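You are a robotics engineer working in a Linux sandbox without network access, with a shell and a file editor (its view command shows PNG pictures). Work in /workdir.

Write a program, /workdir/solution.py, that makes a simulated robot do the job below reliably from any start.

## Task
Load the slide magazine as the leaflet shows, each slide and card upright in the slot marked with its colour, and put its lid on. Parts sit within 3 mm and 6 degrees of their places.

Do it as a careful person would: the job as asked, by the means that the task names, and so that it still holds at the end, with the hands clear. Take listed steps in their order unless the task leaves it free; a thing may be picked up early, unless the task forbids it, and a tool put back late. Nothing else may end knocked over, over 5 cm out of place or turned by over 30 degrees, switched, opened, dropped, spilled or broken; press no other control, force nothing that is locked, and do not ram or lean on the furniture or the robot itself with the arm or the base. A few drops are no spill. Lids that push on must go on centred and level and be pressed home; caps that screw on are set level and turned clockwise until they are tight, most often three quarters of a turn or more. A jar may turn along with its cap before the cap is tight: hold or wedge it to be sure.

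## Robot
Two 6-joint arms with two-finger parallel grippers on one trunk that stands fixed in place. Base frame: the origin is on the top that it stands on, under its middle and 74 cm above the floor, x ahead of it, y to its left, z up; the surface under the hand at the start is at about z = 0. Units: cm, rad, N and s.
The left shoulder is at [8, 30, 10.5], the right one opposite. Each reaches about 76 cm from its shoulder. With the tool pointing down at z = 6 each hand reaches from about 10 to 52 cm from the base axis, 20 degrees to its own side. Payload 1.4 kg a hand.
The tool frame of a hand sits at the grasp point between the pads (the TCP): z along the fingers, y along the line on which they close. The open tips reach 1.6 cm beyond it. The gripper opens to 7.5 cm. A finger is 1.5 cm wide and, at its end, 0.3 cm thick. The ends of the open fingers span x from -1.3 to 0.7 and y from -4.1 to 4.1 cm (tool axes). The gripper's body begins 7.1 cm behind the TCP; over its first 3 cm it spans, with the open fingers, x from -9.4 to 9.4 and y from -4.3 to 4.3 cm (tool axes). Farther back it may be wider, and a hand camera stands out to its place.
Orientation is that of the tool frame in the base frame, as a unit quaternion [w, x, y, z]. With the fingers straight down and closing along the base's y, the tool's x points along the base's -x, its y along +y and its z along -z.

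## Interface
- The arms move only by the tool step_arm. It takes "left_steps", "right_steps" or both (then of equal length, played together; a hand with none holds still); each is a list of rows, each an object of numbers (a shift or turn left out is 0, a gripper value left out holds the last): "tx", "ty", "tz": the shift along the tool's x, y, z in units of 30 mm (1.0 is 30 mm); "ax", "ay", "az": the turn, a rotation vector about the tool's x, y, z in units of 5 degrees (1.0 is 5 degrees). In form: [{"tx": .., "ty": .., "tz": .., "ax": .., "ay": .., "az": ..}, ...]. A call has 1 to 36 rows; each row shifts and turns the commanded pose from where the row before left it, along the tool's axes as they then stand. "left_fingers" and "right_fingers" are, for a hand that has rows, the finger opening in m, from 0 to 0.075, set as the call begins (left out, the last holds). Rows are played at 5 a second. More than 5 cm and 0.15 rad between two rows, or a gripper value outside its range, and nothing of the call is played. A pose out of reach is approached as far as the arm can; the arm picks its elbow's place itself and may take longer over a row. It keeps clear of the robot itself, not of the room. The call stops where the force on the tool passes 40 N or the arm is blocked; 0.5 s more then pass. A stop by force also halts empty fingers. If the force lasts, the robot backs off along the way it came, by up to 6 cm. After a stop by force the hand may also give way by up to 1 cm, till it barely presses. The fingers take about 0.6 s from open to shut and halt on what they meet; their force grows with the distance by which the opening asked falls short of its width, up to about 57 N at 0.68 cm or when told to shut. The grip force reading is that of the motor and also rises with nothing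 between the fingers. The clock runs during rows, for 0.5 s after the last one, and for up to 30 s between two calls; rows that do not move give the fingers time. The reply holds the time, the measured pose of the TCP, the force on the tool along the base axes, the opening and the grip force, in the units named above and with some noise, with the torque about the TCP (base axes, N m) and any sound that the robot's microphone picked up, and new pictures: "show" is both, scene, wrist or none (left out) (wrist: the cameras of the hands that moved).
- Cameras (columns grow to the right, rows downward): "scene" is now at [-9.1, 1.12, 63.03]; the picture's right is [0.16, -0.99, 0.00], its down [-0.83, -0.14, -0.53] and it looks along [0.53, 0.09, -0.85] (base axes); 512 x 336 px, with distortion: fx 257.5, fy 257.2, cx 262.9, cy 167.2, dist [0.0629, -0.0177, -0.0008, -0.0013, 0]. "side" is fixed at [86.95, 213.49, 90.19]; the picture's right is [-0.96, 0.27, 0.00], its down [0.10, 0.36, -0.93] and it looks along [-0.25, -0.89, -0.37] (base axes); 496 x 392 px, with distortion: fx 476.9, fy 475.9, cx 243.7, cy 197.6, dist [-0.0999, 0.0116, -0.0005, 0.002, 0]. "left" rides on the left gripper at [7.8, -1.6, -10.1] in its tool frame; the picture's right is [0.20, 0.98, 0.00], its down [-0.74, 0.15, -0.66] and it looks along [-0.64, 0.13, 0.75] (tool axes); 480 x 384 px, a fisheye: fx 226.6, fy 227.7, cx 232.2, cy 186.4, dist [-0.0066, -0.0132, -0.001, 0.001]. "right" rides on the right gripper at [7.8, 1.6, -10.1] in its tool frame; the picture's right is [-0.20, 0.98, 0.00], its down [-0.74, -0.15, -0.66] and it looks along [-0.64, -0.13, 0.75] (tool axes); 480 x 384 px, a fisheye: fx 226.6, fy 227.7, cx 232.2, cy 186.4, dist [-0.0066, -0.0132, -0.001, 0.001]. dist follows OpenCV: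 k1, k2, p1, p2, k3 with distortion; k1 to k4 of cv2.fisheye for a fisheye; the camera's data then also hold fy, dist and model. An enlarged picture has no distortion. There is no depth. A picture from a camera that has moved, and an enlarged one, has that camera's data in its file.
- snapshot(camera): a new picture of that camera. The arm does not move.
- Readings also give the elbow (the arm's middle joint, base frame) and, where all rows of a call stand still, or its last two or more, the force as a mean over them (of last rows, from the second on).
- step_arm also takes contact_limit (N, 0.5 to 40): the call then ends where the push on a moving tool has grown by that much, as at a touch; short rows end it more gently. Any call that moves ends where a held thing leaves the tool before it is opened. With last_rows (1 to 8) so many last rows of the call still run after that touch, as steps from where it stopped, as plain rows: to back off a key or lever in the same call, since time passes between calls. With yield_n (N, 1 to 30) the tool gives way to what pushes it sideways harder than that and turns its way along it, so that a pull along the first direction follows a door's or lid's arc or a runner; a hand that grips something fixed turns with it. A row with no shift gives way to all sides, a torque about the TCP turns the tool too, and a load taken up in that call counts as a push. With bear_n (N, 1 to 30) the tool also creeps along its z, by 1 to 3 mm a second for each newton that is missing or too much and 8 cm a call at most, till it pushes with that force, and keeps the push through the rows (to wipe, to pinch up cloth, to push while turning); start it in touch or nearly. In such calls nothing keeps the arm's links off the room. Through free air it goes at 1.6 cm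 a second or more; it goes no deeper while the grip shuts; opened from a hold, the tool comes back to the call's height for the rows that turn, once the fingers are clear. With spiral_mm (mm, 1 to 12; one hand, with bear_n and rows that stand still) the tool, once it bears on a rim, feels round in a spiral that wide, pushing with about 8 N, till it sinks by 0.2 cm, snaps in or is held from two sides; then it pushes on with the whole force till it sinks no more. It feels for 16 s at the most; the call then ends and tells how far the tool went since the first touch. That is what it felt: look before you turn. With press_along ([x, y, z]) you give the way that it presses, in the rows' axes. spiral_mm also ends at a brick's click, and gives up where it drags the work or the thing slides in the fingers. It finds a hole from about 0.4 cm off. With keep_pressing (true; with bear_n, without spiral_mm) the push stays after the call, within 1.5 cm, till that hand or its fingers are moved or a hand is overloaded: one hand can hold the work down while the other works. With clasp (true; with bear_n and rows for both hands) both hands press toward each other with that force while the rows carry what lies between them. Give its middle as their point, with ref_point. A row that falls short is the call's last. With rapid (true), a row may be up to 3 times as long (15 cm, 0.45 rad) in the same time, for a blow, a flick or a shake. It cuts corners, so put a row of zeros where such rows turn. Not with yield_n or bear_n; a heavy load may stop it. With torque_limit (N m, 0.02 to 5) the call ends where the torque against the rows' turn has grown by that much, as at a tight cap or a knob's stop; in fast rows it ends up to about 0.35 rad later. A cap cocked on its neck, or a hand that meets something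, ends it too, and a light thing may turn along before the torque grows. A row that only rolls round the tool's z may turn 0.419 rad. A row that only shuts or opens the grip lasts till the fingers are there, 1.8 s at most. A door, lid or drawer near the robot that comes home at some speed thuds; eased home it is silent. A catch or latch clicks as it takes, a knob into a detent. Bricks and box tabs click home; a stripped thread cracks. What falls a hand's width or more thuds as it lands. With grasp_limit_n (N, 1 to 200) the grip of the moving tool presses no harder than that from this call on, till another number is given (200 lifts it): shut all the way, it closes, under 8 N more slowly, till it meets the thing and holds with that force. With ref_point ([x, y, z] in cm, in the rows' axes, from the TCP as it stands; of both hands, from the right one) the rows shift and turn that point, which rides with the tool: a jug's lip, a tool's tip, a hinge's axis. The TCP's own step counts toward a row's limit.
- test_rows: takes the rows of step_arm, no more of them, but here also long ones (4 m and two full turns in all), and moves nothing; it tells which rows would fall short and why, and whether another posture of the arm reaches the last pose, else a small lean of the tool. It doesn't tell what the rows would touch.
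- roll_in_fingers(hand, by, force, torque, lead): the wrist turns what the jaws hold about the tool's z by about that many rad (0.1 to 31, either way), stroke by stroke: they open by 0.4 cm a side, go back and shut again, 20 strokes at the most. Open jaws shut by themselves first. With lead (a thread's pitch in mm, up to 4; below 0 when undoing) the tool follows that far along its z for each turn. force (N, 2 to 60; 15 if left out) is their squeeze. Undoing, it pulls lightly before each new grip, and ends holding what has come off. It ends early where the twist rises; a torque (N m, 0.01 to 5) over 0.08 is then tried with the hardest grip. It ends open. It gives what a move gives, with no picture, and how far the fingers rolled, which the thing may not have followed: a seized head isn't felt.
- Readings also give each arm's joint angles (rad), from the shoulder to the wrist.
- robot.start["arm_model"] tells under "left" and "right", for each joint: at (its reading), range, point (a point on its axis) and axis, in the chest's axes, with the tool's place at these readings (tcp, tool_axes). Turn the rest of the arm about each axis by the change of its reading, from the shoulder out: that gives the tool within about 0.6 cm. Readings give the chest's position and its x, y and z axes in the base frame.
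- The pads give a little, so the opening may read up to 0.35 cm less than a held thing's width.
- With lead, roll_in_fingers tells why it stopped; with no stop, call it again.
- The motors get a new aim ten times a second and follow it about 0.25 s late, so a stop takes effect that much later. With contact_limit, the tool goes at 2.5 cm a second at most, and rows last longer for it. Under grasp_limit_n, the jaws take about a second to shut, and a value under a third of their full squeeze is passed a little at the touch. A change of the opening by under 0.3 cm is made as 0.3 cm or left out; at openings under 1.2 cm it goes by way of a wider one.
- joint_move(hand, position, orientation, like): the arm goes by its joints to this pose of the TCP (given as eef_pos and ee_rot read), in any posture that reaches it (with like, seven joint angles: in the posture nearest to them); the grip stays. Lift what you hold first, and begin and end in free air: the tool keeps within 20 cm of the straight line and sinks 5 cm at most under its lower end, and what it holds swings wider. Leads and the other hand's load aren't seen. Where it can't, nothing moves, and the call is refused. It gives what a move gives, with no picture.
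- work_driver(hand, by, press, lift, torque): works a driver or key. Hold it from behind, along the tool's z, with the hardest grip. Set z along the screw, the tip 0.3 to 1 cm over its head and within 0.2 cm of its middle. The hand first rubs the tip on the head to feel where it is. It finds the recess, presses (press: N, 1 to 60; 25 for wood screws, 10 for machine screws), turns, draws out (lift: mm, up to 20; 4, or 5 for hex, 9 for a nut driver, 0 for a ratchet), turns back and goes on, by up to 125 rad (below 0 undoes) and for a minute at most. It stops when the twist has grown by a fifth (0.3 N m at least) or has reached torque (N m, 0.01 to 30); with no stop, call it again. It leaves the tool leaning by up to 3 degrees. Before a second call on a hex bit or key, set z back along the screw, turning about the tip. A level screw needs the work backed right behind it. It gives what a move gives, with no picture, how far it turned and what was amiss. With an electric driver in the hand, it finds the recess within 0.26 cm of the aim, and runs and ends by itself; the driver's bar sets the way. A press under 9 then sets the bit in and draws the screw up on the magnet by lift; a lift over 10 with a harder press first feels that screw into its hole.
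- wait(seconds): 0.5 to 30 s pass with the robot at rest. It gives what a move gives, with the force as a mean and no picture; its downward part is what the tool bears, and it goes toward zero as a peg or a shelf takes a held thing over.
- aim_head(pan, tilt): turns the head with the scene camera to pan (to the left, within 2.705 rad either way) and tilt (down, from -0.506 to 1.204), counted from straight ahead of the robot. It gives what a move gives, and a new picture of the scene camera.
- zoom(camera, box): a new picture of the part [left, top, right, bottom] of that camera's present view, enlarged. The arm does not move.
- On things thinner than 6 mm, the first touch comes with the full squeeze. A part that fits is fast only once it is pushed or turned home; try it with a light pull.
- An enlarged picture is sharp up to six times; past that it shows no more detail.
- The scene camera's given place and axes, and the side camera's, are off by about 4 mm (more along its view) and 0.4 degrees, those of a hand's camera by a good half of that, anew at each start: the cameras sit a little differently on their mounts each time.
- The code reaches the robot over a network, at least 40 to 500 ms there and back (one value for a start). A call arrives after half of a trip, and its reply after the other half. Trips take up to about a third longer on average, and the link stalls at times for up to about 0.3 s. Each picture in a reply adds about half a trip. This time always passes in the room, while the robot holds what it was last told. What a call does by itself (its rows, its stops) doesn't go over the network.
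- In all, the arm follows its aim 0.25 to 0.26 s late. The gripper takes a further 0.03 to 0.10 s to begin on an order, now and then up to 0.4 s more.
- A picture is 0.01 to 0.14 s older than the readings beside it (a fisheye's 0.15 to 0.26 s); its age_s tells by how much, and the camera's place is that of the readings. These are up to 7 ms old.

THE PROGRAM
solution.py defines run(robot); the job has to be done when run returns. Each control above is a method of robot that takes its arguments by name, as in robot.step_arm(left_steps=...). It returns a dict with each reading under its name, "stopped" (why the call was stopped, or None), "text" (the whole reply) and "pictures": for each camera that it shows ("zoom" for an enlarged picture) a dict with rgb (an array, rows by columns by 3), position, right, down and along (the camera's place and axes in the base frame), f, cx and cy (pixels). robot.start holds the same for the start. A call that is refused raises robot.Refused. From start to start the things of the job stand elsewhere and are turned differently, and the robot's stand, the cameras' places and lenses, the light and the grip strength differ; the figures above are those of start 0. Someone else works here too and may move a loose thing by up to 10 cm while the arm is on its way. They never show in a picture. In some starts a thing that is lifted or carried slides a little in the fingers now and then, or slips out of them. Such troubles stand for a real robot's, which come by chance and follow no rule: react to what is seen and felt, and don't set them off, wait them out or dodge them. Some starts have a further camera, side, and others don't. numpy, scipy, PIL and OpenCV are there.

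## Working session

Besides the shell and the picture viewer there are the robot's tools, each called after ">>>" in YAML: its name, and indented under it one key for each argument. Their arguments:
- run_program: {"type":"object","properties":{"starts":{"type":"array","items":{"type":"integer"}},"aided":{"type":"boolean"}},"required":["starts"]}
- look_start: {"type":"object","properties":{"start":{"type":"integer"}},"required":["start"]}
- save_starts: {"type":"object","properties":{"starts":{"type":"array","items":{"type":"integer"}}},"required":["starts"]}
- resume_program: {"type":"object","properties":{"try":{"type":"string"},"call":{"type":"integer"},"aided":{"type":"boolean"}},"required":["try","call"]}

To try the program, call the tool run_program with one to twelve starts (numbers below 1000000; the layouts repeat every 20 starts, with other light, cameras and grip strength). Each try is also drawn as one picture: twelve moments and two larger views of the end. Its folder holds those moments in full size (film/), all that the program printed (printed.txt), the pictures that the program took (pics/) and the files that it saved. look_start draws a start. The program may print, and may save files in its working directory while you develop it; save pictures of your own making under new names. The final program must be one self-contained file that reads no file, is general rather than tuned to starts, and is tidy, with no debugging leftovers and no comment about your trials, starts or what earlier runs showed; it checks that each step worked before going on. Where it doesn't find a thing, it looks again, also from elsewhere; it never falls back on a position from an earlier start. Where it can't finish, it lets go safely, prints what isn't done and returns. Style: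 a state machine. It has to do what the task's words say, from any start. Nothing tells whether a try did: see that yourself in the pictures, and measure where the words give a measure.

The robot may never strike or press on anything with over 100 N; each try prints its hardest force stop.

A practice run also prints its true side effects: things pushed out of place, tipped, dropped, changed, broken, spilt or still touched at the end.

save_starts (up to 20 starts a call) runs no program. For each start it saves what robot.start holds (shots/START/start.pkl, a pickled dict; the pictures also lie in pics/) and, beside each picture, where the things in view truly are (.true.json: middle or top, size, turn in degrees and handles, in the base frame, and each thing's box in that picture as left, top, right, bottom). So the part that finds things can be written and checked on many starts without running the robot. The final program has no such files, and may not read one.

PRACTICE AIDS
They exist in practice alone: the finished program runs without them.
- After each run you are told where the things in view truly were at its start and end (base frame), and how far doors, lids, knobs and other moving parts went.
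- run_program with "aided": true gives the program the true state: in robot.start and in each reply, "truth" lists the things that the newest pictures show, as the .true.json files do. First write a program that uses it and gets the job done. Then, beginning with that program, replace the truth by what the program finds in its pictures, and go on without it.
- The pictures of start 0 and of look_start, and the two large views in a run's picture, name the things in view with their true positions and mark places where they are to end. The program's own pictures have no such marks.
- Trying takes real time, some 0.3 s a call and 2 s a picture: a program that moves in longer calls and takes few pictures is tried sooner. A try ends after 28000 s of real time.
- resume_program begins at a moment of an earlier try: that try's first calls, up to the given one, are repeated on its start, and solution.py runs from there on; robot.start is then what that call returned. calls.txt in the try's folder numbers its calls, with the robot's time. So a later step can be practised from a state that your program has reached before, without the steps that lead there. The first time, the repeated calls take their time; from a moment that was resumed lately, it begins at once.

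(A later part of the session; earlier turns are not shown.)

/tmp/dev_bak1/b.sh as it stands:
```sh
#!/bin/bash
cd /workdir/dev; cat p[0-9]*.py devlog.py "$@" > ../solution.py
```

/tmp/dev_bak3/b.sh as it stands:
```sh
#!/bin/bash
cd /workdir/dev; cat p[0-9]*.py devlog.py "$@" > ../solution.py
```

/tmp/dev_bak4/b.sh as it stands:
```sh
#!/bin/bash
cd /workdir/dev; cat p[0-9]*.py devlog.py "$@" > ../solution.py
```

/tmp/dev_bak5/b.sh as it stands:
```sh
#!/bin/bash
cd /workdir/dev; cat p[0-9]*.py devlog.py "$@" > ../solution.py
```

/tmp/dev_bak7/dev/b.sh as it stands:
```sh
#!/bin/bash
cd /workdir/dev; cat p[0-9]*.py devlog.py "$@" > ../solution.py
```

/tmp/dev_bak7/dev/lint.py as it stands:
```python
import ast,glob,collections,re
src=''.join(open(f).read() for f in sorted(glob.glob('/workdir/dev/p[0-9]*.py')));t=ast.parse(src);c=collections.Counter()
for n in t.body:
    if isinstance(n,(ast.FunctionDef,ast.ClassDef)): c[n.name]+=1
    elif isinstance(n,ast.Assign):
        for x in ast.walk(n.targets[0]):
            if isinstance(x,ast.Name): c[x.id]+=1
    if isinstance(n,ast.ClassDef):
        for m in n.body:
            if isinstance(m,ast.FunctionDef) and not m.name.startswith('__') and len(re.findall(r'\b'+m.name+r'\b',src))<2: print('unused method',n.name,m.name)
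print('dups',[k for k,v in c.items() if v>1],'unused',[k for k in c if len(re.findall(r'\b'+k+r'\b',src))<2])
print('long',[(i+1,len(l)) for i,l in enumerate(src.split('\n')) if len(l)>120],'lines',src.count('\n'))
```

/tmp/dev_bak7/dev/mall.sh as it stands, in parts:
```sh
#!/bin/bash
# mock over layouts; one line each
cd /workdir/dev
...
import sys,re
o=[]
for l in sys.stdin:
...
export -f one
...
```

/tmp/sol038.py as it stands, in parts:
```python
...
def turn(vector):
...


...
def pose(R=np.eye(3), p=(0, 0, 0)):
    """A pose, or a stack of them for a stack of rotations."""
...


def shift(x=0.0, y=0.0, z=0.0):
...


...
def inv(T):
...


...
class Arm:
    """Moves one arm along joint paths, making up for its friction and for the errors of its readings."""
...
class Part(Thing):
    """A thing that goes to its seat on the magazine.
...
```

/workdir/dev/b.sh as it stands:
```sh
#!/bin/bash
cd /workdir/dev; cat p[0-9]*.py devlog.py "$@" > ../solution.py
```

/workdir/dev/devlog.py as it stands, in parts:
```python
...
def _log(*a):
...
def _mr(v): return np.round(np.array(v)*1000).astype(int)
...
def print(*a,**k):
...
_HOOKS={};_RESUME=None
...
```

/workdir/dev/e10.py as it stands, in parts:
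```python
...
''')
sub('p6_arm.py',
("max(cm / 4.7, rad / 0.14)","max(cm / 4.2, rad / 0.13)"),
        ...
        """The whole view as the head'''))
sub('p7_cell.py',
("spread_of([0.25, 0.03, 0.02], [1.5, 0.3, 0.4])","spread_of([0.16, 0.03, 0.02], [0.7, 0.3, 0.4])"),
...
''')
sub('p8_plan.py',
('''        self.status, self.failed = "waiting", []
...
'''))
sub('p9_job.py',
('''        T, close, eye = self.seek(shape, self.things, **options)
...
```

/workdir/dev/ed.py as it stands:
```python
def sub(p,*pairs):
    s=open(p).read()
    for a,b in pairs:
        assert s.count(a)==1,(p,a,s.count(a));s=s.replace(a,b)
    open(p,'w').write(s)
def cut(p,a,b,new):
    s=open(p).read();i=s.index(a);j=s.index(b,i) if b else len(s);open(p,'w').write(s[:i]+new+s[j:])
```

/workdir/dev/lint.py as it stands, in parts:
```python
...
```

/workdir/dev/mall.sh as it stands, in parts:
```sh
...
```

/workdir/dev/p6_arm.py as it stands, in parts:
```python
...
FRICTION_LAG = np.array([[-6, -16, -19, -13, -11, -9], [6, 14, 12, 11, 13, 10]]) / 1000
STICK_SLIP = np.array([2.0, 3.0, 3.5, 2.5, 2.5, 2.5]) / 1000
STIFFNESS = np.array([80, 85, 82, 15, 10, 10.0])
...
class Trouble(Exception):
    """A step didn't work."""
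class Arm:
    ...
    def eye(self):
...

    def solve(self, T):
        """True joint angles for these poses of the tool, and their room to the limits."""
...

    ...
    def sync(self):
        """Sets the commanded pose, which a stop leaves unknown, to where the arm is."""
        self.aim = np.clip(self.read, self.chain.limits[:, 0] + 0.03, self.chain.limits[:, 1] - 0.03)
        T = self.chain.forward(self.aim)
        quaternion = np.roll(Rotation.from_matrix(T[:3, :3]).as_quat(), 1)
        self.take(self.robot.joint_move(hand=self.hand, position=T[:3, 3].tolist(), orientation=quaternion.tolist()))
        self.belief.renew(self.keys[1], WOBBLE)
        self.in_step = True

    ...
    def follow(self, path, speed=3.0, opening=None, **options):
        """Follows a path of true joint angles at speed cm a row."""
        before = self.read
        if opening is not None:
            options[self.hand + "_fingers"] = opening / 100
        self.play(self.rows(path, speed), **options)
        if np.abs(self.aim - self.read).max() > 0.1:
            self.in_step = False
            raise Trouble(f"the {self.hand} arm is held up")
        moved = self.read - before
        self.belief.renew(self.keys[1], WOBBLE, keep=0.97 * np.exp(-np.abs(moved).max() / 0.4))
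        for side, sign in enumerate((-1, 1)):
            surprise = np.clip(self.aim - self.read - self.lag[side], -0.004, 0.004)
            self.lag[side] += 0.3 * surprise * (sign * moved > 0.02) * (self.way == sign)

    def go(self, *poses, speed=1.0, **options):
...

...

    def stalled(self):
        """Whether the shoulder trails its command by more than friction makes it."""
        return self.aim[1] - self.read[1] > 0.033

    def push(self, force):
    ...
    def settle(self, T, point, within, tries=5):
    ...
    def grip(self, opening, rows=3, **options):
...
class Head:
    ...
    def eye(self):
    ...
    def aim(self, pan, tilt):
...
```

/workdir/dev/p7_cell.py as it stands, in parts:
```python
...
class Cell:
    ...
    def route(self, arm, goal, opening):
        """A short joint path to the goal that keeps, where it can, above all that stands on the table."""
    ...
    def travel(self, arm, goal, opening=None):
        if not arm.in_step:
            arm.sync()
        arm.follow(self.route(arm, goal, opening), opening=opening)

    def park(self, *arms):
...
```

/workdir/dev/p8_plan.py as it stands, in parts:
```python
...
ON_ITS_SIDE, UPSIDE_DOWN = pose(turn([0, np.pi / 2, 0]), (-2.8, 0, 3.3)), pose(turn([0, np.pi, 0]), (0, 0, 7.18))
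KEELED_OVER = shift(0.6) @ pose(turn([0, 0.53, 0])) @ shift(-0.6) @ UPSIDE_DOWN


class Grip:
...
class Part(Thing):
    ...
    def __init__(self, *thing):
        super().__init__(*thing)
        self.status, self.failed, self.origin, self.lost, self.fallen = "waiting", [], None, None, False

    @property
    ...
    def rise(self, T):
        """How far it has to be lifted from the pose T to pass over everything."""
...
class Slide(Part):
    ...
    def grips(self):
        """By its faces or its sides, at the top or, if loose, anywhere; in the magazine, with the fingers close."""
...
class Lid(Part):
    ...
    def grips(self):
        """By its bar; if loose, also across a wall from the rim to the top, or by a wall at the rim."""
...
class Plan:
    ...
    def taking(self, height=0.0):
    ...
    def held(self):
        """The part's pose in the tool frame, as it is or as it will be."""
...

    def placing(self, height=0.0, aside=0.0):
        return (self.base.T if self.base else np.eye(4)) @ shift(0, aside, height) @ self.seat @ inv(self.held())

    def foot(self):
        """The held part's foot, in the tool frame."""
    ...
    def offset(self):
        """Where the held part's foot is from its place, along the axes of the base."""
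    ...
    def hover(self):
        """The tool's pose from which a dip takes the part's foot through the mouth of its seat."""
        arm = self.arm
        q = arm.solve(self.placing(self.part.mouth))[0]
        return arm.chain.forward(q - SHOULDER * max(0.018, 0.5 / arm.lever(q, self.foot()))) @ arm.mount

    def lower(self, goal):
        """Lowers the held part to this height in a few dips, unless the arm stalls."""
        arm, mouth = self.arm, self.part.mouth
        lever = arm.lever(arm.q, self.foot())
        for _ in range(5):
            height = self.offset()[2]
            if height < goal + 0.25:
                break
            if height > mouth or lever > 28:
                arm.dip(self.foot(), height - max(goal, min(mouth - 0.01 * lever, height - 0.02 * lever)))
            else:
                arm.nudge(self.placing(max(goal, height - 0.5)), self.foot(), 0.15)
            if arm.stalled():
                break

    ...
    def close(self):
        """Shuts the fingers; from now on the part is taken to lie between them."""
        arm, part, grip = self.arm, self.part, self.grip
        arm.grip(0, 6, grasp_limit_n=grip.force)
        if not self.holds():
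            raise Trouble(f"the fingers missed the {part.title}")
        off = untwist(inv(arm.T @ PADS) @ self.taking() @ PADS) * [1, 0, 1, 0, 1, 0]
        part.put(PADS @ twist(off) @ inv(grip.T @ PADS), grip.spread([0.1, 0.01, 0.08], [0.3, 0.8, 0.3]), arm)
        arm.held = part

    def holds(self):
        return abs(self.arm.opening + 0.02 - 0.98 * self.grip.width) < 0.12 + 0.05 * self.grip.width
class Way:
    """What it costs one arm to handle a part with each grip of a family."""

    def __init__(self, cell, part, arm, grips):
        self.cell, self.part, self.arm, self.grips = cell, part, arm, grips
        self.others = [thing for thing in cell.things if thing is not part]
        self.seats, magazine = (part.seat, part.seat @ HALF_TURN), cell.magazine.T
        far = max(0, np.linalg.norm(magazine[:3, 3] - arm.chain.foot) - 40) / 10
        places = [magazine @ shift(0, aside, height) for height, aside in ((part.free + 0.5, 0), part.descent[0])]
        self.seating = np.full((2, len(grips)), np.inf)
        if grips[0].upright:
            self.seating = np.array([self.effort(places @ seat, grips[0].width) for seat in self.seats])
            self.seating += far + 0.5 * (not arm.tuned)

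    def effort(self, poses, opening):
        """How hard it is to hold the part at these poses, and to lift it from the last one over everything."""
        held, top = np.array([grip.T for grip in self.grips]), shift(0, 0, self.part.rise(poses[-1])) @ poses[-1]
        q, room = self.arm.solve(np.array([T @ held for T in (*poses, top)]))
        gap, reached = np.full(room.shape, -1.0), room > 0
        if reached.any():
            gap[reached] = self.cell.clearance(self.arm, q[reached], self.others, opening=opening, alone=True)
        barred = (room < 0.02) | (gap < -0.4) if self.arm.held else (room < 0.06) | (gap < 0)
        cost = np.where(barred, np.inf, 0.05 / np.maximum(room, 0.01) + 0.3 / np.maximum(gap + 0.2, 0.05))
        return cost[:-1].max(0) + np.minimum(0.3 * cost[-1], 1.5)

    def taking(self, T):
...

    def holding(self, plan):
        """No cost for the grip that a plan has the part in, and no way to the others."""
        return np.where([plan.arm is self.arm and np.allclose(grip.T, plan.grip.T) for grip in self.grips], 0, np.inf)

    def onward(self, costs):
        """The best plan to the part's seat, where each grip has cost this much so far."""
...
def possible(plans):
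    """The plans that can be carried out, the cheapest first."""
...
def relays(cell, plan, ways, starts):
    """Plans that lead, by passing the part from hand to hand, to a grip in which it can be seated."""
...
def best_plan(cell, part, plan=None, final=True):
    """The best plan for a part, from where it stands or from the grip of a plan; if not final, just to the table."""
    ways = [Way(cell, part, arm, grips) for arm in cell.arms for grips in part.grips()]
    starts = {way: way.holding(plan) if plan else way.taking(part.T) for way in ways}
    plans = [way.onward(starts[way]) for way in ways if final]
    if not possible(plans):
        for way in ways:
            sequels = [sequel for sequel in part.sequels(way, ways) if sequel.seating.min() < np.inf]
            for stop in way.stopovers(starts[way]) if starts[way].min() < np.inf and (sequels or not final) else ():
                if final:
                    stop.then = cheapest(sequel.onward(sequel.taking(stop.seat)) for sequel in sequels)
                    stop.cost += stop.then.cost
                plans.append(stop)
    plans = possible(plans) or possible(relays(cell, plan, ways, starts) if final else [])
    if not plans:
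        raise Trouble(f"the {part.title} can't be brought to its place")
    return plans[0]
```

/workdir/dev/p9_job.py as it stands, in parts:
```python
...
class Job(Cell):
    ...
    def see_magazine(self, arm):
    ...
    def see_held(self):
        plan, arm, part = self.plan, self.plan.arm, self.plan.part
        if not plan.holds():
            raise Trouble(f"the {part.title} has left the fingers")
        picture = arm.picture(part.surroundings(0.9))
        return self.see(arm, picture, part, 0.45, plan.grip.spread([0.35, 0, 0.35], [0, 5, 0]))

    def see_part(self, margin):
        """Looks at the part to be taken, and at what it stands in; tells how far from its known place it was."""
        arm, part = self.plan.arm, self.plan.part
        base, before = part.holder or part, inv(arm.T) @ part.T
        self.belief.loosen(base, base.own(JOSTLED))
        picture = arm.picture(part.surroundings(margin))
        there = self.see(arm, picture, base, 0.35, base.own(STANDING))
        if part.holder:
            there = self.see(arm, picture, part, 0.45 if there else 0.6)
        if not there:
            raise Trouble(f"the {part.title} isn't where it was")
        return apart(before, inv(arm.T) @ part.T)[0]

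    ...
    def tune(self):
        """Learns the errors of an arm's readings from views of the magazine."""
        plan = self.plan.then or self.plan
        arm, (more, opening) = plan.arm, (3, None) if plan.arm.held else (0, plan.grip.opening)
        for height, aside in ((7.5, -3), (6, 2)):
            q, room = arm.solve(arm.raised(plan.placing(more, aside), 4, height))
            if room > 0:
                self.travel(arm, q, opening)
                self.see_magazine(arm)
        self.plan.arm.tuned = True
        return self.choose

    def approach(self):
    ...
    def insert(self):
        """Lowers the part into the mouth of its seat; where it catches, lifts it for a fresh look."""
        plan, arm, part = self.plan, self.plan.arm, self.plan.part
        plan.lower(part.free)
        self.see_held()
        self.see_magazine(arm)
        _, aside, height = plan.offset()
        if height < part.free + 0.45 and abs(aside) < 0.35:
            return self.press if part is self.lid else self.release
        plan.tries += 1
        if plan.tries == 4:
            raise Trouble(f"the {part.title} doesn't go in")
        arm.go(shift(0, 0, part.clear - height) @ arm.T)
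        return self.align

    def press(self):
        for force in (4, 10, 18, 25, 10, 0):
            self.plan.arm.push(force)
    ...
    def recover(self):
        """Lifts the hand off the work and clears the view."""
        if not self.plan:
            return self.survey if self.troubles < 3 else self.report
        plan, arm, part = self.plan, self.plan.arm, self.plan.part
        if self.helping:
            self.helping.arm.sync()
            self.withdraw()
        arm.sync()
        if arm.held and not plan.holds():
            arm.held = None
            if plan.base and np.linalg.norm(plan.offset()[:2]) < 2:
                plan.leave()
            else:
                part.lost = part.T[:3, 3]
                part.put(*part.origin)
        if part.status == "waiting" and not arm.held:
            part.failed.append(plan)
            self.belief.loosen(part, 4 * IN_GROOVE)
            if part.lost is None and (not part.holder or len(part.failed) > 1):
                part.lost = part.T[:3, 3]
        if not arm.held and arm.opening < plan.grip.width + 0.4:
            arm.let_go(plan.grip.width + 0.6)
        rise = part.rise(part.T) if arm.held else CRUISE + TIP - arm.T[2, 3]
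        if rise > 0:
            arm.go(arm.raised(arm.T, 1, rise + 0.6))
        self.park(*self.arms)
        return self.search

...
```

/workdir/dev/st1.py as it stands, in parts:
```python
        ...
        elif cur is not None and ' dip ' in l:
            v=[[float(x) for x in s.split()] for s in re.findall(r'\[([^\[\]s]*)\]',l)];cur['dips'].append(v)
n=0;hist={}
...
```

```bash
cd /workdir/dev; sed -i 's/for x in s.split()\] for s in/for x in s.replace(","," ").split()] for s in/' st1.py; python3 st1.py 038
```

```text
{1: 145, 2: 17, 3: 2, 5: 3, 8: 1}
Counter({'purple': 15, 'card': 10, 'brown': 3, 'yellow': 2, 'blue': 2, 'pink': 2, 'teal': 1, 'white': 1, 'orange': 1, 'green': 1, 'red': 1, 'black': 1})
Counter({'038_start5009': 11, '038_start4718': 7, '038_start4906': 7, '038_start5213': 5, '038_start4312': 3, '038_start4515': 2, '038_start4210': 1, '038_start4414': 1, '038_start4616': 1, '038_start4802': 1, '038_start5111': 1})
4210 145 l purple 1 at [-0.08  0.17  1.98 -0.2  -0.41  0.2 ] lag 24 16 F [-0.4, 0.3, 4.2] after [-0.01 -0.1   3.63]
4312 138 l purple 1 at [ 0.   -0.05  2.04 -0.3  -0.3   0.48] lag 33 21 F [-0.2, 0.3, 4.2] after [0.04 0.26 3.54]
4312 245 l teal 2 at [-0.06  0.02  2.09 -0.16  0.7  -0.42] lag 40 20 F [-1.2, 0.6, 5.4] after [-0.11 -0.04  3.93]
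4312 348 l yellow 2 at [ 0.05  0.03  2.13 -0.35 -0.18 -0.1 ] lag 34 14 F [-1.1, 0.7, 4.4] after [-0.22  0.11  3.62]
4414 43 l brown 3 at [-0.07  0.1   2.09  0.11  0.13  0.13] lag 35 16 F [-1.8, 0.5, 3.4] after [-0.08  0.41  4.08]
4515 324 l blue 2 at [ 0.01  0.04  1.87 -0.43  0.13  0.07] lag 34 16 F [-3.9, 0.3, 4.3] after [-0.   -0.05  3.82]
4515 337 l blue 2 at [ 0.04 -0.02  1.91 -0.16  0.04  0.51] lag 35 16 F [-1.7, 1.4, 4.6] after [-0.02  0.09  3.84]
4616 141 l purple 2 at [ 0.05  0.01  2.   -0.1   0.24  0.61] lag 37 18 F [-1.0, 0.5, 5.6] after [ 0.   -0.04  3.61]
4718 138 l purple 2 at [ 0.02 -0.02  1.93 -0.21 -0.2   1.11] lag 36 17 F [-1.4, 1.6, 3.6] after [0.04 0.17 3.73]
4718 196 l card 1 at [-0.   -0.04  2.04 -0.38 -0.42  0.31] lag 34 17 F [-0.6, 1.3, 3.2] after [0.01 0.05 3.79]
4718 305 l white 2 at [ 0.09  0.05  2.1  -0.25  0.15  0.59] lag 38 18 F [-0.5, 1.4, 4.2] after [-0.09  0.08  3.78]
4718 387 l card 1 at [-0.01 -0.1   2.15  0.29  0.06  0.02] lag 40 20 F [-1.8, 0.8, 5.6] after [-0.01  0.05  3.88]
4718 394 l card 1 at [ 0.07  0.03  2.12  0.5  -0.04 -0.34] lag 37 20 F [-1.2, 0.5, 4.0] after [0.07 0.07 3.84]
4718 401 l card 1 at [-0.02 -0.04  2.14 -0.01  0.    0.07] lag 37 20 F [-2.1, -0.2, 4.0] after [-0.03  0.    3.83]
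4718 408 l card 1 at [-0.08  0.03  2.13  0.54  0.26 -0.27] lag 39 20 F [-1.8, 0.8, 4.3] after [-0.05  0.04  2.14]
4802 183 l orange 3 at [ 0.22 -0.04  1.94  0.81  0.15 -0.27] lag 20 10 F [-1.1, -0.8, 5.0] after [-0.11 -0.    3.7 ]
4906 42 l brown 2 at [ 0.02  0.11  2.1   0.53 -0.2  -0.01] lag 35 16 F [-3.7, 2.6, 3.4] after [0.03 0.1  3.91]
4906 129 l green 1 at [-0.   -0.01  1.96  0.22 -0.11  0.36] lag 33 23 F [-1.4, 2.8, 2.5] after [-0.08  0.1   3.98]
4906 164 l purple 1 at [-0.05 -0.09  2.01 -0.01  0.02  0.33] lag 33 21 F [-1.1, 0.5, 2.0] after [0.06 0.07 3.63]
4906 173 l purple 1 at [ 0.02 -0.02  2.05 -0.33  0.42 -0.12] lag 34 21 F [-0.8, -0.2, 4.2] after [-0.07 -0.02  3.7 ]
4906 182 l purple 1 at [ 0.05  0.    2.07 -0.15  0.39 -0.01] lag 34 21 F [-0.8, -0.1, 4.8] after [-0.03  0.05  3.71]
4906 191 l purple 1 at [-0.04 -0.05  2.05 -0.18  0.48  0.14] lag 35 21 F [-1.9, 0.4, 4.8] after [-0.09 -0.03  2.08]
4906 334 l red 2 at [-0.14  0.06  2.03 -0.28  0.92 -0.4 ] lag 35 17 F [-2.8, 0.8, 4.7] after [-0.16  0.18  3.82]
5009 40 r brown 2 at [-0.01 -0.02  1.89 -0.08 -0.02 -0.  ] lag 36 17 F [-2.6, -0.2, 3.2] after [ 0.11 -0.15  2.92]
5009 98 r pink 1 at [-0.05  0.01  2.05  0.87  0.52 -0.76] lag 35 21 F [-0.6, -1.5, 4.0] after [-0.08 -0.11  3.08]
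5009 105 r pink 1 at [-0.15 -0.03  2.07 -0.04  0.22 -0.05] lag 33 20 F [-0.7, -0.9, 4.1] after [-0.08 -0.05  3.15]
5009 164 r purple 5 at [ 0.04  0.97  1.51  1.26  0.44 -0.52] lag 29 21 F [-3.1, -2.3, 4.1] after [0.08 0.56 3.69]
5009 180 r purple 5 at [ 0.2   0.82  2.05  1.8  -1.8  -0.56] lag 30 20 F [-6.0, -3.8, 5.1] after [0.12 0.59 3.85]
5009 278 r purple 1 at [-0.13  0.14  2.19  1.54  0.18  0.9 ] lag 29 20 F [-3.9, -2.0, 6.8] after [-0.06  0.07  2.27]
5009 296 r purple 1 at [ 0.09  0.03  1.95  0.63  0.13 -0.31] lag 18 18 F [-2.3, -0.8, 2.5] after [0.06 0.07 2.04]
5009 372 l purple 5 at [ 0.07 -0.91  1.88 -0.19 -0.37 -0.74] lag 33 17 F [-1.7, 3.5, 0.8] after [0.   0.5  3.45]
5009 388 l purple 2 at [ 0.03 -0.89  1.92  0.07  0.41 -0.51] lag 35 18 F [-3.4, 3.0, 1.5] after [-0.02  0.53  3.56]
5009 401 l purple 2 at [ 0.1  -0.82  1.94  0.12  0.49 -0.63] lag 35 18 F [-1.2, 1.9, 3.2] after [0.17 0.5  3.09]
5009 636 r card 2 at [ 0.02  0.04  1.87 -0.32 -0.35  0.33] lag 37 19 F [-1.4, -1.7, 4.1] after [-0.07  0.06  3.75]
5111 337 l yellow 5 at [0.19 0.13 2.13 0.17 0.06 0.56] lag 30 13 F [-2.4, 1.9, 5.6] after [-0.12 -0.1   3.75]
5213 272 l card 1 at [0.42 0.15 2.22 0.07 0.45 0.61] lag 33 17 F [-0.2, 4.2, 2.4] after [0.41 0.34 4.11]
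5213 284 l card 1 at [0.46 0.14 2.24 0.03 0.33 0.63] lag 34 17 F [-0.1, 2.2, 2.3] after [0.41 0.18 3.95]
5213 296 l card 1 at [ 0.33  0.17  2.28  0.22  0.46 -0.02] lag 35 17 F [-0.2, 2.9, 3.0] after [0.43 0.28 3.96]
5213 308 l card 1 at [0.34 0.18 2.28 0.24 0.56 0.95] lag 35 17 F [0.9, 2.5, 2.9] after [0.33 0.13 2.26]
5213 353 l black 2 at [-0.14 -0.02  1.95  0.37  0.5  -1.08] lag 37 18 F [-0.2, 1.6, 4.1] after [0.11 0.12 3.3 ]
```

```bash
cd /workdir/dev; cat > st2.py <<'E'
import sys;exec(open('st1.py').read().split('n=0;hist')[0])
from scipy.spatial.transform import Rotation as R
import collections
by=collections.defaultdict(list)
for r in rows:
    if r['ok'] and r['after']:
        g=R.from_rotvec(np.radians(r['g'][3:])).as_matrix();
        if abs(g[1,1])<.9: continue
        cam=g@[7.8,-1.6 if r['hand']=='left' else 1.6,-10.1]+r['g'][:3]
        a=np.array(r['after']);by[r['name']].append([a[0]*np.sign(cam[0]),a[1]*np.sign(cam[1]),a[3]*np.sign(cam[1]),a[4]*np.sign(cam[0]),a[5]*np.sign(cam[0]*cam[1])])
for k,v in by.items(): v=np.array(v);print(f'{k:7s}',len(v),np.median(v,0),v.std(0))
E
python3 st2.py 038 032 030
```

```text
brown   34 [-0.03  0.02 -1.01 -0.17  0.07] [0.05 0.03 0.78 0.4  0.41]
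grey    31 [ 0.    0.02 -0.9  -0.13 -0.01] [0.04 0.03 0.84 0.47 0.46]
pink    32 [ 0.01  0.   -0.8  -0.16  0.17] [0.05 0.04 0.81 0.45 0.35]
green   33 [-0.01  0.02 -1.06 -0.19  0.06] [0.05 0.03 0.73 0.55 0.46]
purple  30 [-0.03  0.01 -0.86 -0.33  0.13] [0.07 0.03 0.79 0.66 0.41]
orange  32 [-0.01  0.02 -1.27  0.05  0.08] [0.06 0.03 0.64 0.4  0.44]
card    62 [ 0.01  0.02 -1.1  -0.23  0.12] [0.05 0.03 0.65 0.68 0.47]
teal    29 [-0.03  0.03 -1.07 -0.46  0.24] [0.04 0.02 0.61 0.58 0.5 ]
red     28 [ 0.01  0.03 -1.   -0.    0.04] [0.06 0.03 0.6  0.32 0.42]
white   29 [ 0.    0.03 -1.11 -0.23  0.32] [0.04 0.02 0.46 0.64 0.37]
blue    31 [-0.04  0.02 -1.16 -0.31 -0.06] [0.04 0.03 0.67 0.42 0.45]
yellow  28 [-0.01  0.03 -1.21 -0.46  0.11] [0.06 0.03 0.74 0.5  0.47]
black   27 [-0.01  0.03 -1.15 -0.14  0.28] [0.06 0.02 0.36 0.34 0.43]
```

```bash
cd /workdir/dev; rm -rf /tmp/dev_bak8; mkdir /tmp/dev_bak8; cp *.py *.sh /tmp/dev_bak8/; cat > /tmp/e.py <<'E'
from ed import sub
sub('p6_arm.py',
('''STICK_SLIP =''','''ODD_LAG = np.array([8, 18, 16, 22, 16, 16]) / 1000
STICK_SLIP ='''),
('''        """Sets the commanded pose, which a stop leaves unknown, to where the arm is."""''',
 '''        """Sets the commanded pose, which a stop or a swerve leaves unknown, to where the arm is."""'''),
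('''            surprise = np.clip(self.aim - self.read - self.lag[side], -0.004, 0.004)
            self.lag[side] += 0.3 * surprise * (sign * moved > 0.02) * (self.way == sign)
''','''            surprise = (self.aim - self.read - self.lag[side]) * (sign * moved > 0.02) * (self.way == sign)
            self.lag[side] += 0.3 * np.clip(surprise, -0.004, 0.004)
            self.in_step &= (np.abs(surprise) < ODD_LAG).all()
'''),
('''    def stalled(self):
        """Whether the shoulder trails its command by more than friction makes it."""
        return self.aim[1] - self.read[1] > 0.033
''','''    def strain(self):
        """By how much more the shoulder trails its command than friction makes it."""
        return self.aim[1] - self.read[1] - self.lag[1, 1]
'''))
sub('p7_cell.py',
('''        if not arm.in_step:
            arm.sync()
        arm.follow(self.route(arm, goal, opening), opening=opening)
''','''        """Goes to the goal; once more, if the arm has got out of step with its commands on the way."""
        for _ in range(2):
            if not arm.in_step:
                arm.sync()
            arm.follow(self.route(arm, goal, opening), opening=opening)
            if arm.in_step:
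                break
'''))
sub('p8_plan.py',
('''KEELED_OVER = shift(0.6) @ pose(turn([0, 0.53, 0])) @ shift(-0.6) @ UPSIDE_DOWN
''','''KEELED_OVER = shift(0.6) @ pose(turn([0, 0.53, 0])) @ shift(-0.6) @ UPSIDE_DOWN
AIMS = ((0, 0), (0, 0), (0.1, 0.1), (-0.1, -0.1), (0.1, -0.1), (-0.1, 0.1))
'''),
('''        self.status, self.failed, self.origin, self.lost, self.fallen = "waiting", [], None, None, False
''','''        self.status, self.failed, self.hitches = "waiting", [], 0
        self.origin, self.lost, self.fallen = None, None, False
'''),
('''    def placing(self, height=0.0, aside=0.0):
        return (self.base.T if self.base else np.eye(4)) @ shift(0, aside, height) @ self.seat @ inv(self.held())
''','''    def placing(self, height=0.0, aside=0.0, along=0.0):
        return (self.base.T if self.base else np.eye(4)) @ shift(along, aside, height) @ self.seat @ inv(self.held())
'''),
('''        """The tool's pose from which a dip takes the part's foot through the mouth of its seat."""
        arm = self.arm
        q = arm.solve(self.placing(self.part.mouth))[0]
''','''        """The tool's pose from which a dip takes the part's foot through the mouth of its seat; each try has its aim."""
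        arm = self.arm
        q = arm.solve(self.placing(self.part.mouth, *AIMS[self.tries]))[0]
'''),
('''        """Lowers the held part to this height in a few dips, unless the arm stalls."""
''','''        """Lowers the held part to this height in a few dips, unless it catches; after the first try, more firmly."""
'''),
('''            height = self.offset()[2]
            if height < goal + 0.25:
                break
''','''            _, aside, height = self.offset()
            if height < goal + 0.25 or self.base and abs(aside) > 0.45:
                break
'''),
('''            if arm.stalled():
''','''            if arm.strain() > (0.028 if self.tries else 0.015):
'''),
('''        arm.held = part

''','''        arm.held, part.hitches = part, 0

'''),
('''    """What it costs one arm to handle a part with each grip of a family."""

    def __init__(self, cell, part, arm, grips):
        self.cell, self.part, self.arm, self.grips = cell, part, arm, grips
''','''    """What it costs one arm to handle a part with each grip of a family; one may be that of a plan under way."""

    def __init__(self, cell, part, arm, grips, plan):
        self.cell, self.part, self.arm, self.grips = cell, part, arm, grips
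        mine = plan and plan.arm is arm
        self.holding = np.where([mine and np.allclose(grip.T, plan.grip.T) for grip in grips], 0, np.inf)
        self.tools = np.array([grip.T if cost else inv(plan.held()) for grip, cost in zip(grips, self.holding)])
'''),
('''        held, top = np.array([grip.T for grip in self.grips]), shift(0, 0, self.part.rise(poses[-1])) @ poses[-1]
        q, room = self.arm.solve(np.array([T @ held for T in (*poses, top)]))
''','''        top = shift(0, 0, self.part.rise(poses[-1])) @ poses[-1]
        q, room = self.arm.solve(np.array([T @ self.tools for T in (*poses, top)]))
'''),
('''    def holding(self, plan):
        """No cost for the grip that a plan has the part in, and no way to the others."""
        return np.where([plan.arm is self.arm and np.allclose(grip.T, plan.grip.T) for grip in self.grips], 0, np.inf)

''',''),
('''    """The best plan for a part, from where it stands or from the grip of a plan; if not final, just to the table."""
    ways = [Way(cell, part, arm, grips) for arm in cell.arms for grips in part.grips()]
    starts = {way: way.holding(plan) if plan else way.taking(part.T) for way in ways}
    plans = [way.onward(starts[way]) for way in ways if final]
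    if not possible(plans):
''','''    """The best plan for a part, from where it stands or from the grip of a plan; if not final, just to the table.

    A part that has had several hitches in one grip is taken anew, if that can be done.
    """
    ways = [Way(cell, part, arm, grips, plan) for arm in cell.arms for grips in part.grips()]
    starts = {way: way.holding if plan else way.taking(part.T) for way in ways}
    direct = possible(way.onward(starts[way]) for way in ways if final)
    plans = [] if plan and part.hitches >= 2 else direct[:1]
    if not plans:
'''),
('''    plans = possible(plans) or possible(relays(cell, plan, ways, starts) if final else [])
''','''    plans = possible(plans) or possible(relays(cell, plan, ways, starts) if final else []) or direct
'''))
sub('p9_job.py',
('''    def see_part(self, margin):''','''    def check_hold(self):
        """Makes sure that the part, as it now sits in the fingers, can still be seated."""
        plan = self.plan
        way = Way(self, plan.part, plan.arm, [plan.grip], plan)
        if not any(np.allclose(seat, plan.seat) and cost < np.inf for seat, cost in zip(way.seats, way.seating)):
            raise Trouble(f"the {plan.part.title} has turned too far in the fingers")

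    def see_part(self, margin):'''),
('''        plan, arm, part = self.plan, self.plan.arm, self.plan.part
        arm.go(*[plan.placing(*place) for place in part.descent], plan.hover())
''','''        plan, arm, part = self.plan, self.plan.arm, self.plan.part
        self.check_hold()
        arm.go(*[plan.placing(*place) for place in part.descent], plan.hover())
'''),
('''        self.see_magazine(arm)
        arm.settle(plan.hover(), plan.foot(), 0.1)
''','''        self.see_magazine(arm)
        self.check_hold()
        arm.settle(plan.hover(), plan.foot(), 0.1)
'''),
('''        if plan.tries == 4:
''','''        if plan.tries == len(AIMS):
'''),
('''        arm.go(shift(0, 0, part.clear - height) @ arm.T)
        return self.align
''','''        arm.go(shift(0, 0, part.clear - height) @ arm.T)
        if not arm.in_step:
            arm.sync()
        return self.align
'''),
('''        if part.status == "waiting" and not arm.held:
''','''        part.hitches += 1
        if part.status == "waiting" and not arm.held:
'''))
E
PYTHONPATH=. python3 /tmp/e.py; python3 lint.py; grep -n "stalled\|Way(" *.py
```

```text
dups [] unused []
long [(1715, 121)] lines 2260
p8_plan.py:313:    ways = [Way(cell, part, arm, grips, plan) for arm in cell.arms for grips in part.grips()]
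p9_job.py:47:        way = Way(self, plan.part, plan.arm, [plan.grip], plan)
```

```bash
cd /workdir/dev; cat > /tmp/e.py <<'E'
from ed import sub
sub('p8_plan.py',
('''through the mouth of its seat; each try has its aim."""''','''through the mouth of its seat, at this try's aim."""'''),
('''part.hitches >= 2 else''','''part.hitches % 3 == 2 else'''))
sub('p9_job.py',('''has turned too far in the fingers")''','''can't be seated as it is held")'''))
E
PYTHONPATH=. python3 /tmp/e.py; python3 lint.py; awk 'length>120{print FILENAME": "FNR": "$0}' p[0-9]*.py; cat x6.py | head -40; ls x*.py; grep -l _RESUME x*.py
```

```text
dups [] unused []
long [] lines 2260
# practice: every chosen part is let go once on its way
_dropped={};_D['save']=True
_WHICH=globals().get('_WHICH',range(15));_LIDS=globals().get('_LIDS',3)
def _tr(p):
    key={'card':'index card','lid':'magazine lid'}.get(p.name,p.name+' slide');t=_D['truth'] or []
    t=t['things'] if isinstance(t,dict) else t
    c=[x for x in t if x['name']==key];c.sort(key=lambda x:np.linalg.norm(np.array(x['centre'])-p.T[:3,3]))
    return (c[0]['centre'],c[0]['yaw'],c[0]['tilt']) if c else None
def _car(j):
    plan,arm,part=j.plan,j.plan.arm,j.plan.part;k=j.parts.index(part)
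    if _dropped.get(k,0)>=(_LIDS if k==14 else 1) or k not in _WHICH or not plan.grip.upright: return
    if k in _dropped: _log('RESULT',part.name,'held again',j.troubles)
    _dropped[k]=_dropped.get(k,0)+1;j.troubles=0;j.vain_searches=0
    R=np.random.default_rng(k+int(abs(j.magazine.T[0,3])*100)+77*_dropped[k])
    over=plan.placing(0,part.descent[0][1] if plan.base else 0)
    path=j.route(arm,arm.solve(arm.raised(over,part.clear,part.rise(over@part.local)))[0],None)
    share=R.uniform(0,.7)**1.5
    aims=arm.rows(path,3.0);m=int(share*(len(aims)-3))
    if m: arm.play(aims[:m])
    arm.play([arm.aim+np.r_[0,0,0,R.normal(size=2)*(.2 if k==14 else .07),0]]*2)
    arm.play([arm.aim]*3,**{arm.hand+'_fingers':min(7.5,plan.grip.width+1.5)/100});arm.grip(0)
    _log('DROP',part.name,round(share,2),np.round(part.T[:3,3],1))
    raise Trouble('practice drop')
def _cho(j):
    part=next((p for p in j.parts if p.status!='done'),None)
    if j.plan and j.plan.part.status=='done' and j.plan.part in j.things: _log('RESULT',j.plan.part.name,'OK',j.troubles,_tr(j.plan.part))
    if part and not any(a.held for a in j.arms) and (j.troubles>6 or j.vain_searches):
        _log('RESULT',part.name,'FAILED',_tr(part));part.status='done';j.things.remove(part);j.troubles=j.vain_searches=0
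        j.park(*j.arms)
    elif part and j.troubles>9: j.troubles=max(j.troubles,MOST_TROUBLES-1+(j.troubles>=MOST_TROUBLES))
_ly=Cell.lay
def _ly2(self,part,T):
    _ly(self,part,T);_log('FOUND',part.name,np.round(apply(part.T,[0,0,3.6*(part.name=='lid')]),1),'up',np.round(part.T[:3,2],2),'n',np.round(part.T[:3,1],2),part.holder and part.holder.name,'snap',np.round(apart(T,part.T),2),'truth',_tr(part))
Cell.lay=_ly2
_sc=Cell.scan
def _sc2(self,part,place,radius):
    r=_sc(self,part,place,radius);_log('SCAN',np.round(place[:2]),round(radius),f'sure {r[0]:.2f}',_vec(r[1]));return r
Cell.scan=_sc2
_HOOKS.update(carry=_car,choose=_cho)
x1.py
x2.py
x3.py
x4.py
x5.py
x6.py
x7.py
x8.py
x9.py
x4.py
x5.py
```

```bash
cd /workdir/dev; export OMP_NUM_THREADS=1; ls ../runs/038_start4718/cp | sort -n | tr '\n' ' '; ls ../runs/038_start4906/cp | sort -n | tr '\n' ' '; cat > /tmp/r1.py <<'E'
_RESUME='/workdir/runs/038_start4718/cp/373.pkl';Part.hitches=0
def _stop(j):
    if j.parts[13].status=='done': return False
_HOOKS['choose']=_stop
E
./b.sh; ./mall.sh 0 6 13 17; ./b.sh /tmp/r1.py; sed -n 372,376p ../runs/038_start4718/calls.txt | cut -c1-150
```

```text
22.pkl 26.pkl 48.pkl 71.pkl 97.pkl 123.pkl 157.pkl 181.pkl 214.pkl 240.pkl 265.pkl 288.pkl 322.pkl 347.pkl 373.pkl 418.pkl 434.pkl 467.pkl 22.pkl 26.pkl 65.pkl 89.pkl 114.pkl 149.pkl 201.pkl 218.pkl 244.pkl 269.pkl 296.pkl 321.pkl 353.pkl 376.pkl 401.pkl 425.pkl 451.pkl 485.pkl 6: 0 stops; l l l l l l(ora 3.2) l l l l l l l l l The magazine is loaded and its lid is on. 
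0: 0 stops; l l l l l l l l l l l l l l l The magazine is loaded and its lid is on. 
13: 0 stops; r r r r r l l l r l r r r r r The magazine is loaded and its lid is on. 
17: 5 stops; r r r r r r r rE(bla 4.2) r(tea 3.1) r r r rE(yel 5.6) r r(lid 5.1) l(lid 2.5) The magazine is loaded and its lid is on. 
372 688.9 s zoom
373 690.1 s zoom
374 695.1 s step_arm
375 695.1 s zoom
376 699.1 s step_arm
```

>>> resume_program:
  try: "038_start4718"
  call: 373
  aided: true

```text
start 4718: the program ran to its end; ended at 734 s after 26 calls; force stops 0; side effects: none; picture: runs/041_start4718/film.png
truly, at the start (base frame, cm): slide magazine middle [35.2, 13.1, 1.9], turned -137.0 degrees; index card middle [4.2, -7.8, 3.8], turned -134.0 degrees; yellow slide middle [15.3, 3.7, 3.3], turned -134.0 degrees; blue slide middle [9.7, -2.0, 3.3], turned -134.0 degrees; white slide middle [17.3, -3.7, 4.5], turned -134.0 degrees; red slide middle [54.5, 44.5, 4.5], turned -126.0 degrees; teal slide middle [22.8, 2.1, 4.5], turned -134.0 degrees; black slide middle [20.8, 9.5, 3.3], turned -134.0 degrees; index card middle [46.8, 45.1, 3.8], turned -126.0 degrees; orange slide middle [51.4, 51.6, 3.3], turned -126.0 degrees; purple slide middle [11.8, -9.5, 4.5], turned -134.0 degrees; green slide middle [42.1, 38.6, 3.3], turned -126.0 degrees; pink slide middle [45.1, 31.5, 4.5], turned -126.0 degrees; grey slide middle [49.8, 38.0, 4.5], turned -126.0 degrees; brown slide middle [37.4, 32.1, 3.3], turned -126.0 degrees; magazine lid middle [24.7, -15.4, 3.6], turned 79.0 degrees
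truly, at the end (base frame, cm): slide magazine middle [35.2, 13.1, 1.9], turned -137.0 degrees; index card middle [36.0, 12.2, 4.6], turned 43.0 degrees; yellow slide middle [32.7, 15.7, 4.1], turned 43.0 degrees; blue slide middle [33.3, 15.1, 4.1], turned 43.0 degrees; white slide middle [33.8, 14.6, 4.1], turned 43.0 degrees; red slide middle [34.3, 14.0, 4.1], turned -137.0 degrees; teal slide middle [34.9, 13.5, 4.1], turned 43.0 degrees; black slide middle [35.4, 12.8, 4.1], turned 43.0 degrees; index card middle [32.2, 16.3, 4.6], turned -137.0 degrees; orange slide middle [36.6, 11.7, 4.1], turned -137.0 degrees; purple slide middle [37.1, 11.1, 4.1], turned 43.0 degrees; green slide middle [37.7, 10.6, 4.1], turned -137.0 degrees; pink slide middle [38.1, 9.9, 4.1], turned -137.0 degrees; grey slide middle [38.7, 9.3, 4.1], turned -137.0 degrees; brown slide middle [39.3, 8.8, 4.1], turned -137.0 degrees; magazine lid middle [24.7, -15.4, 3.6], turned 79.0 degrees
```

```bash
cd /workdir/dev; grep -v -E "route|creep|#|TRUTH" ../runs/041_start4718/log.txt | sed 's/  */ /g; s/\[ /[/g' | cut -c1-200
```

```text
[373 0s] CHOOSE left yellow op=0.82 off=[-0.02 0.01 -0. -0.29 -0.04 0.01] DONE
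[373 0s] APPROACH left card op=0.82 grip=[0.6 0. 3.16 175.73 0. -38.96] cost=0.79 q=[-0.31 0.43 1.55 0.81 1.83 0.61]
[377 699s] GRASP left card op=2.41
[378 702s] nudge [0.11 0.11 0.42 0.49 -0.52 -0.28] -> [-0.06 0.07 -0.11 -0.13 0.12 0.37] [-3 11 1 5 -3 11] lag [-5 27 12 -12 11 -5] [0 25 5 15 10 15] [-1.9, -0.7, 0.1]
[381 707s] CARRY left card op=0.24 off=[-30.56 -11.2 6.79 -0.75 0.28 12.07]
[384 712s] ALIGN left card op=0.24 off=[-0.08 -1.48 6.22 -0.46 0.51 0.54]
[388 720s] nudge [-0.22 0.04 -0.14 0.29 0.38 -0.06] -> [0.1 -0.15 0.04 -0.57 -0.79 -0.06] [-4 -16 10 -21 -1 -2] lag [-4 17 10 -19 -13 5] [-3 -3 -5 -4 -6 6] [1.9, -1.9, 1.2]
[389 721s] nudge [0.1 -0.15 0.04 -0.57 -0.79 -0.06] -> [-0. -0.05 0.02 -0.17 -0.42 -1.07] [0 1 -1 1 0 -19] lag [-3 -3 -5 -4 -6 6] [-2 -4 -4 -5 -6 -14] [0.0, -0.1, -0.1]
[389 721s] INSERT left card op=0.24 off=[0.03 0.09 2.52 1.42 0.39 -1.07]
[390 723s] dip 0.80 [0.01 0.15 2.52 1.42 0.39 -1.07] -> [0.02 0.01 1.9 0.21 0.23 -1.1 ] [1 21 2 -2 2 0] lag [-2 -4 -4 -5 -6 -14] [-3 27 -6 -4 -8 -5] [-14 21] [-0.8, 0.0, 2.3]
[391 725s] nudge [-0.01 -0.02 0.5 0.01 -0.31 -1.1 ] -> [0.02 0.03 -0.02 0.42 0.25 -0.39] [-1 19 0 -2 2 12] lag [-3 27 -6 -4 -8 -5] [-1 19 -6 -1 -9 17] [0.3, 0.0, 0.5]
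[392 727s] nudge [0.02 0.03 0.38 0.42 0.25 -0.39] -> [-0. 0.02 0.17 0.49 0.48 0.33] [0 8 -1 2 0 14] lag [-1 19 -6 -1 -9 17] [-1 25 -5 -3 -7 12] [-1.2, 0.6, 0.5]
[394 727s] RELEASE left card op=0.24 off=[0.02 0.03 1.13 -0.75 0.03 0.41]
[396 732s] INSPECT left card op=0.88 off=[0. 0. 0. 0. 0. 0.]
[399 733s] CHOOSE left card op=0.88 off=[0. -0. -0. 0.14 0.07 0.07] DONE
[399 733s] END cpu 12.222326318
```

```bash
cd /workdir/dev; cat > x11.py <<'E'
# practice: a lasting error of the aim at the slot
_A0=AIMS
_BIAS=[(.25,0),(-.25,0),(0,.3),(0,-.3),(.22,.2),(-.22,-.2),(.3,0),(-.3,0),(0,.35),(.2,-.25),(-.2,.25),(.2,0),(-.2,0),(0,-.3),(.3,.3)]
def _al(j):
    global AIMS
    b=_BIAS[j.parts.index(j.plan.part)]
    AIMS=tuple((a[0]+b[0],a[1]+b[1]) for a in _A0)
    _log('TRY',j.plan.part.name,j.plan.tries,b,j.plan.part.hitches)
_HOOKS['align']=_al
_sy=Arm.sync
def _sy2(self):
    _log('    SYNC',self.hand,_mr(self.aim-self.read));return _sy(self)
Arm.sync=_sy2
E
./b.sh x11.py
```

```text
(no output)
```

>>> run_program:
  starts: [5413,5506]
  aided: true

```text
start 5413: the program ran to its end; ended at 3957 s after 2292 calls; force stops 0; side effects: none; picture: runs/042_start5413/film.png
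truly, at the start (base frame, cm): slide magazine middle [13.7, -5.4, 1.9], turned 178.0 degrees; index card middle [25.8, -40.4, 3.8], turned -89.0 degrees; yellow slide middle [25.4, -24.4, 3.3], turned -89.0 degrees; blue slide middle [25.6, -32.4, 3.3], turned -89.0 degrees; white slide middle [32.1, -28.3, 4.5], turned -89.0 degrees; red slide middle [37.0, 25.8, 4.5], turned -111.0 degrees; teal slide middle [31.9, -20.3, 4.5], turned -89.0 degrees; black slide middle [25.2, -16.4, 3.3], turned -89.0 degrees; index card middle [29.4, 24.5, 3.8], turned -111.0 degrees; orange slide middle [32.3, 31.9, 3.3], turned -111.0 degrees; purple slide middle [32.3, -36.3, 4.5], turned -89.0 degrees; green slide middle [26.5, 17.0, 3.3], turned -111.0 degrees; pink slide middle [31.2, 10.9, 4.5], turned -111.0 degrees; grey slide middle [34.1, 18.3, 4.5], turned -111.0 degrees; brown slide middle [23.6, 9.5, 3.3], turned -111.0 degrees; magazine lid middle [49.8, -41.4, 3.6], turned -84.0 degrees
truly, at the end (base frame, cm): slide magazine middle [13.7, -5.4, 1.9], turned 178.0 degrees; index card middle [13.6, -6.5, 4.6], turned -2.0 degrees; yellow slide middle [25.5, -24.4, 3.3], turned -89.0 degrees; blue slide middle [25.7, -32.4, 3.3], turned -89.0 degrees; white slide middle [29.6, -50.6, 2.5], turned 136.0 degrees; red slide middle [13.6, -4.1, 4.1], turned 178.0 degrees; teal slide middle [13.6, -4.9, 4.1], turned -2.0 degrees; black slide middle [13.7, -5.7, 4.1], turned -2.0 degrees; index card middle [29.4, 24.4, 3.8], turned -111.0 degrees; orange slide middle [13.6, -7.3, 4.1], turned 178.0 degrees; purple slide middle [13.5, -8.1, 4.1], turned -2.0 degrees; green slide middle [13.6, -8.9, 4.1], turned 178.0 degrees; pink slide middle [13.5, -9.7, 4.1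], turned 178.0 degrees; grey slide middle [13.5, -10.5, 4.1], turned 178.0 degrees; brown slide middle [13.4, -11.3, 4.1], turned 178.0 degrees; magazine lid middle [49.8, -41.4, 3.6], turned -84.0 degrees
Trouble: the teal slide doesn't go in
Trouble: the teal slide doesn't go in
Trouble: the teal slide doesn't go in
Trouble: the teal slide doesn't go in
Trouble: the teal slide doesn't go in
Trouble: the teal slide doesn't go in
Trouble: the teal slide doesn't go in
Trouble: the teal slide doesn't go in
Trouble: the teal slide doesn't go in
Trouble: the teal slide doesn't go in
Trouble: the teal slide doesn't go in
Trouble: the red slide doesn't go in
Trouble: the red slide doesn't go in
Trouble: the white slide doesn't go in
Trouble: the white slide doesn't go in
Trouble: the white slide doesn't go in
Trouble: the white slide doesn't go in
Trouble: the white slide doesn't go in
Trouble: the white slide doesn't go in
Trouble: the white slide doesn't go in
Not in place: white slide, blue slide, yellow slide, card, lid

start 5506: the program ran to its end; ended at 3964 s after 2109 calls; force stops 0; side effects: none; picture: runs/042_start5506/film.png
truly, at the start (base frame, cm): slide magazine middle [40.2, 16.1, 1.9], turned -140.0 degrees; index card middle [12.5, -5.3, 3.8], turned -135.0 degrees; yellow slide middle [23.7, 6.1, 3.3], turned -135.0 degrees; blue slide middle [18.1, 0.4, 3.3], turned -135.0 degrees; white slide middle [25.6, -1.4, 4.5], turned -135.0 degrees; red slide middle [68.6, 37.3, 4.5], turned -136.0 degrees; teal slide middle [31.2, 4.2, 4.5], turned -135.0 degrees; black slide middle [29.4, 11.7, 3.3], turned -135.0 degrees; index card middle [61.1, 39.3, 3.8], turned -136.0 degrees; orange slide middle [66.9, 44.9, 3.3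], turned -136.0 degrees; purple slide middle [20.0, -7.1, 4.5], turned -135.0 degrees; green slide middle [55.3, 33.8, 3.3], turned -136.0 degrees; pink slide middle [57.0, 26.3, 4.5], turned -136.0 degrees; grey slide middle [62.8, 31.8, 4.5], turned -136.0 degrees; brown slide middle [49.6, 28.3, 3.3], turned -136.0 degrees; magazine lid middle [32.3, -20.5, 3.6], turned -92.0 degrees
truly, at the end (base frame, cm): slide magazine middle [40.2, 16.0, 1.9], turned -140.0 degrees; index card middle [37.3, 19.4, 4.6], turned 40.0 degrees; yellow slide middle [37.8, 18.8, 4.1], turned 40.0 degrees; blue slide middle [38.3, 18.2, 4.1], turned 40.0 degrees; white slide middle [38.9, 17.6, 4.1], turned 40.0 degrees; red slide middle [39.4, 17.0, 4.1], turned -140.0 degrees; teal slide middle [39.9, 16.4, 4.1], turned 40.0 degrees; black slide middle [40.4, 15.7, 4.1], turned -140.0 degrees; index card middle [40.9, 15.1, 4.6], turned -140.0 degrees; orange slide middle [41.4, 14.5, 4.1], turned -140.0 degrees; purple slide middle [41.9, 13.9, 4.1], turned 40.0 degrees; green slide middle [42.5, 13.3, 4.1], turned -140.0 degrees; pink slide middle [43.0, 12.7, 4.1], turned -140.0 degrees; grey slide middle [43.5, 12.1, 4.1], turned -140.0 degrees; brown slide middle [44.0, 11.5, 4.1], turned -140.0 degrees; magazine lid middle [40.7, 15.4, 6.2], turned 40.0 degrees
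Trouble: the pink slide doesn't go in
Trouble: the pink slide doesn't go in
Trouble: the pink slide doesn't go in
Trouble: the card doesn't go in
Trouble: the card doesn't go in
Trouble: the card doesn't go in
Trouble: the card doesn't go in
Trouble: the card doesn't go in
Trouble: the teal slide doesn't go in
Trouble: the teal slide doesn't go in
Trouble: the teal slide doesn't go in
Trouble: the teal slide doesn't go in
Trouble: the white slide doesn't go in
Trouble: the card doesn't go in
The magazine is loaded and its lid is on.
```

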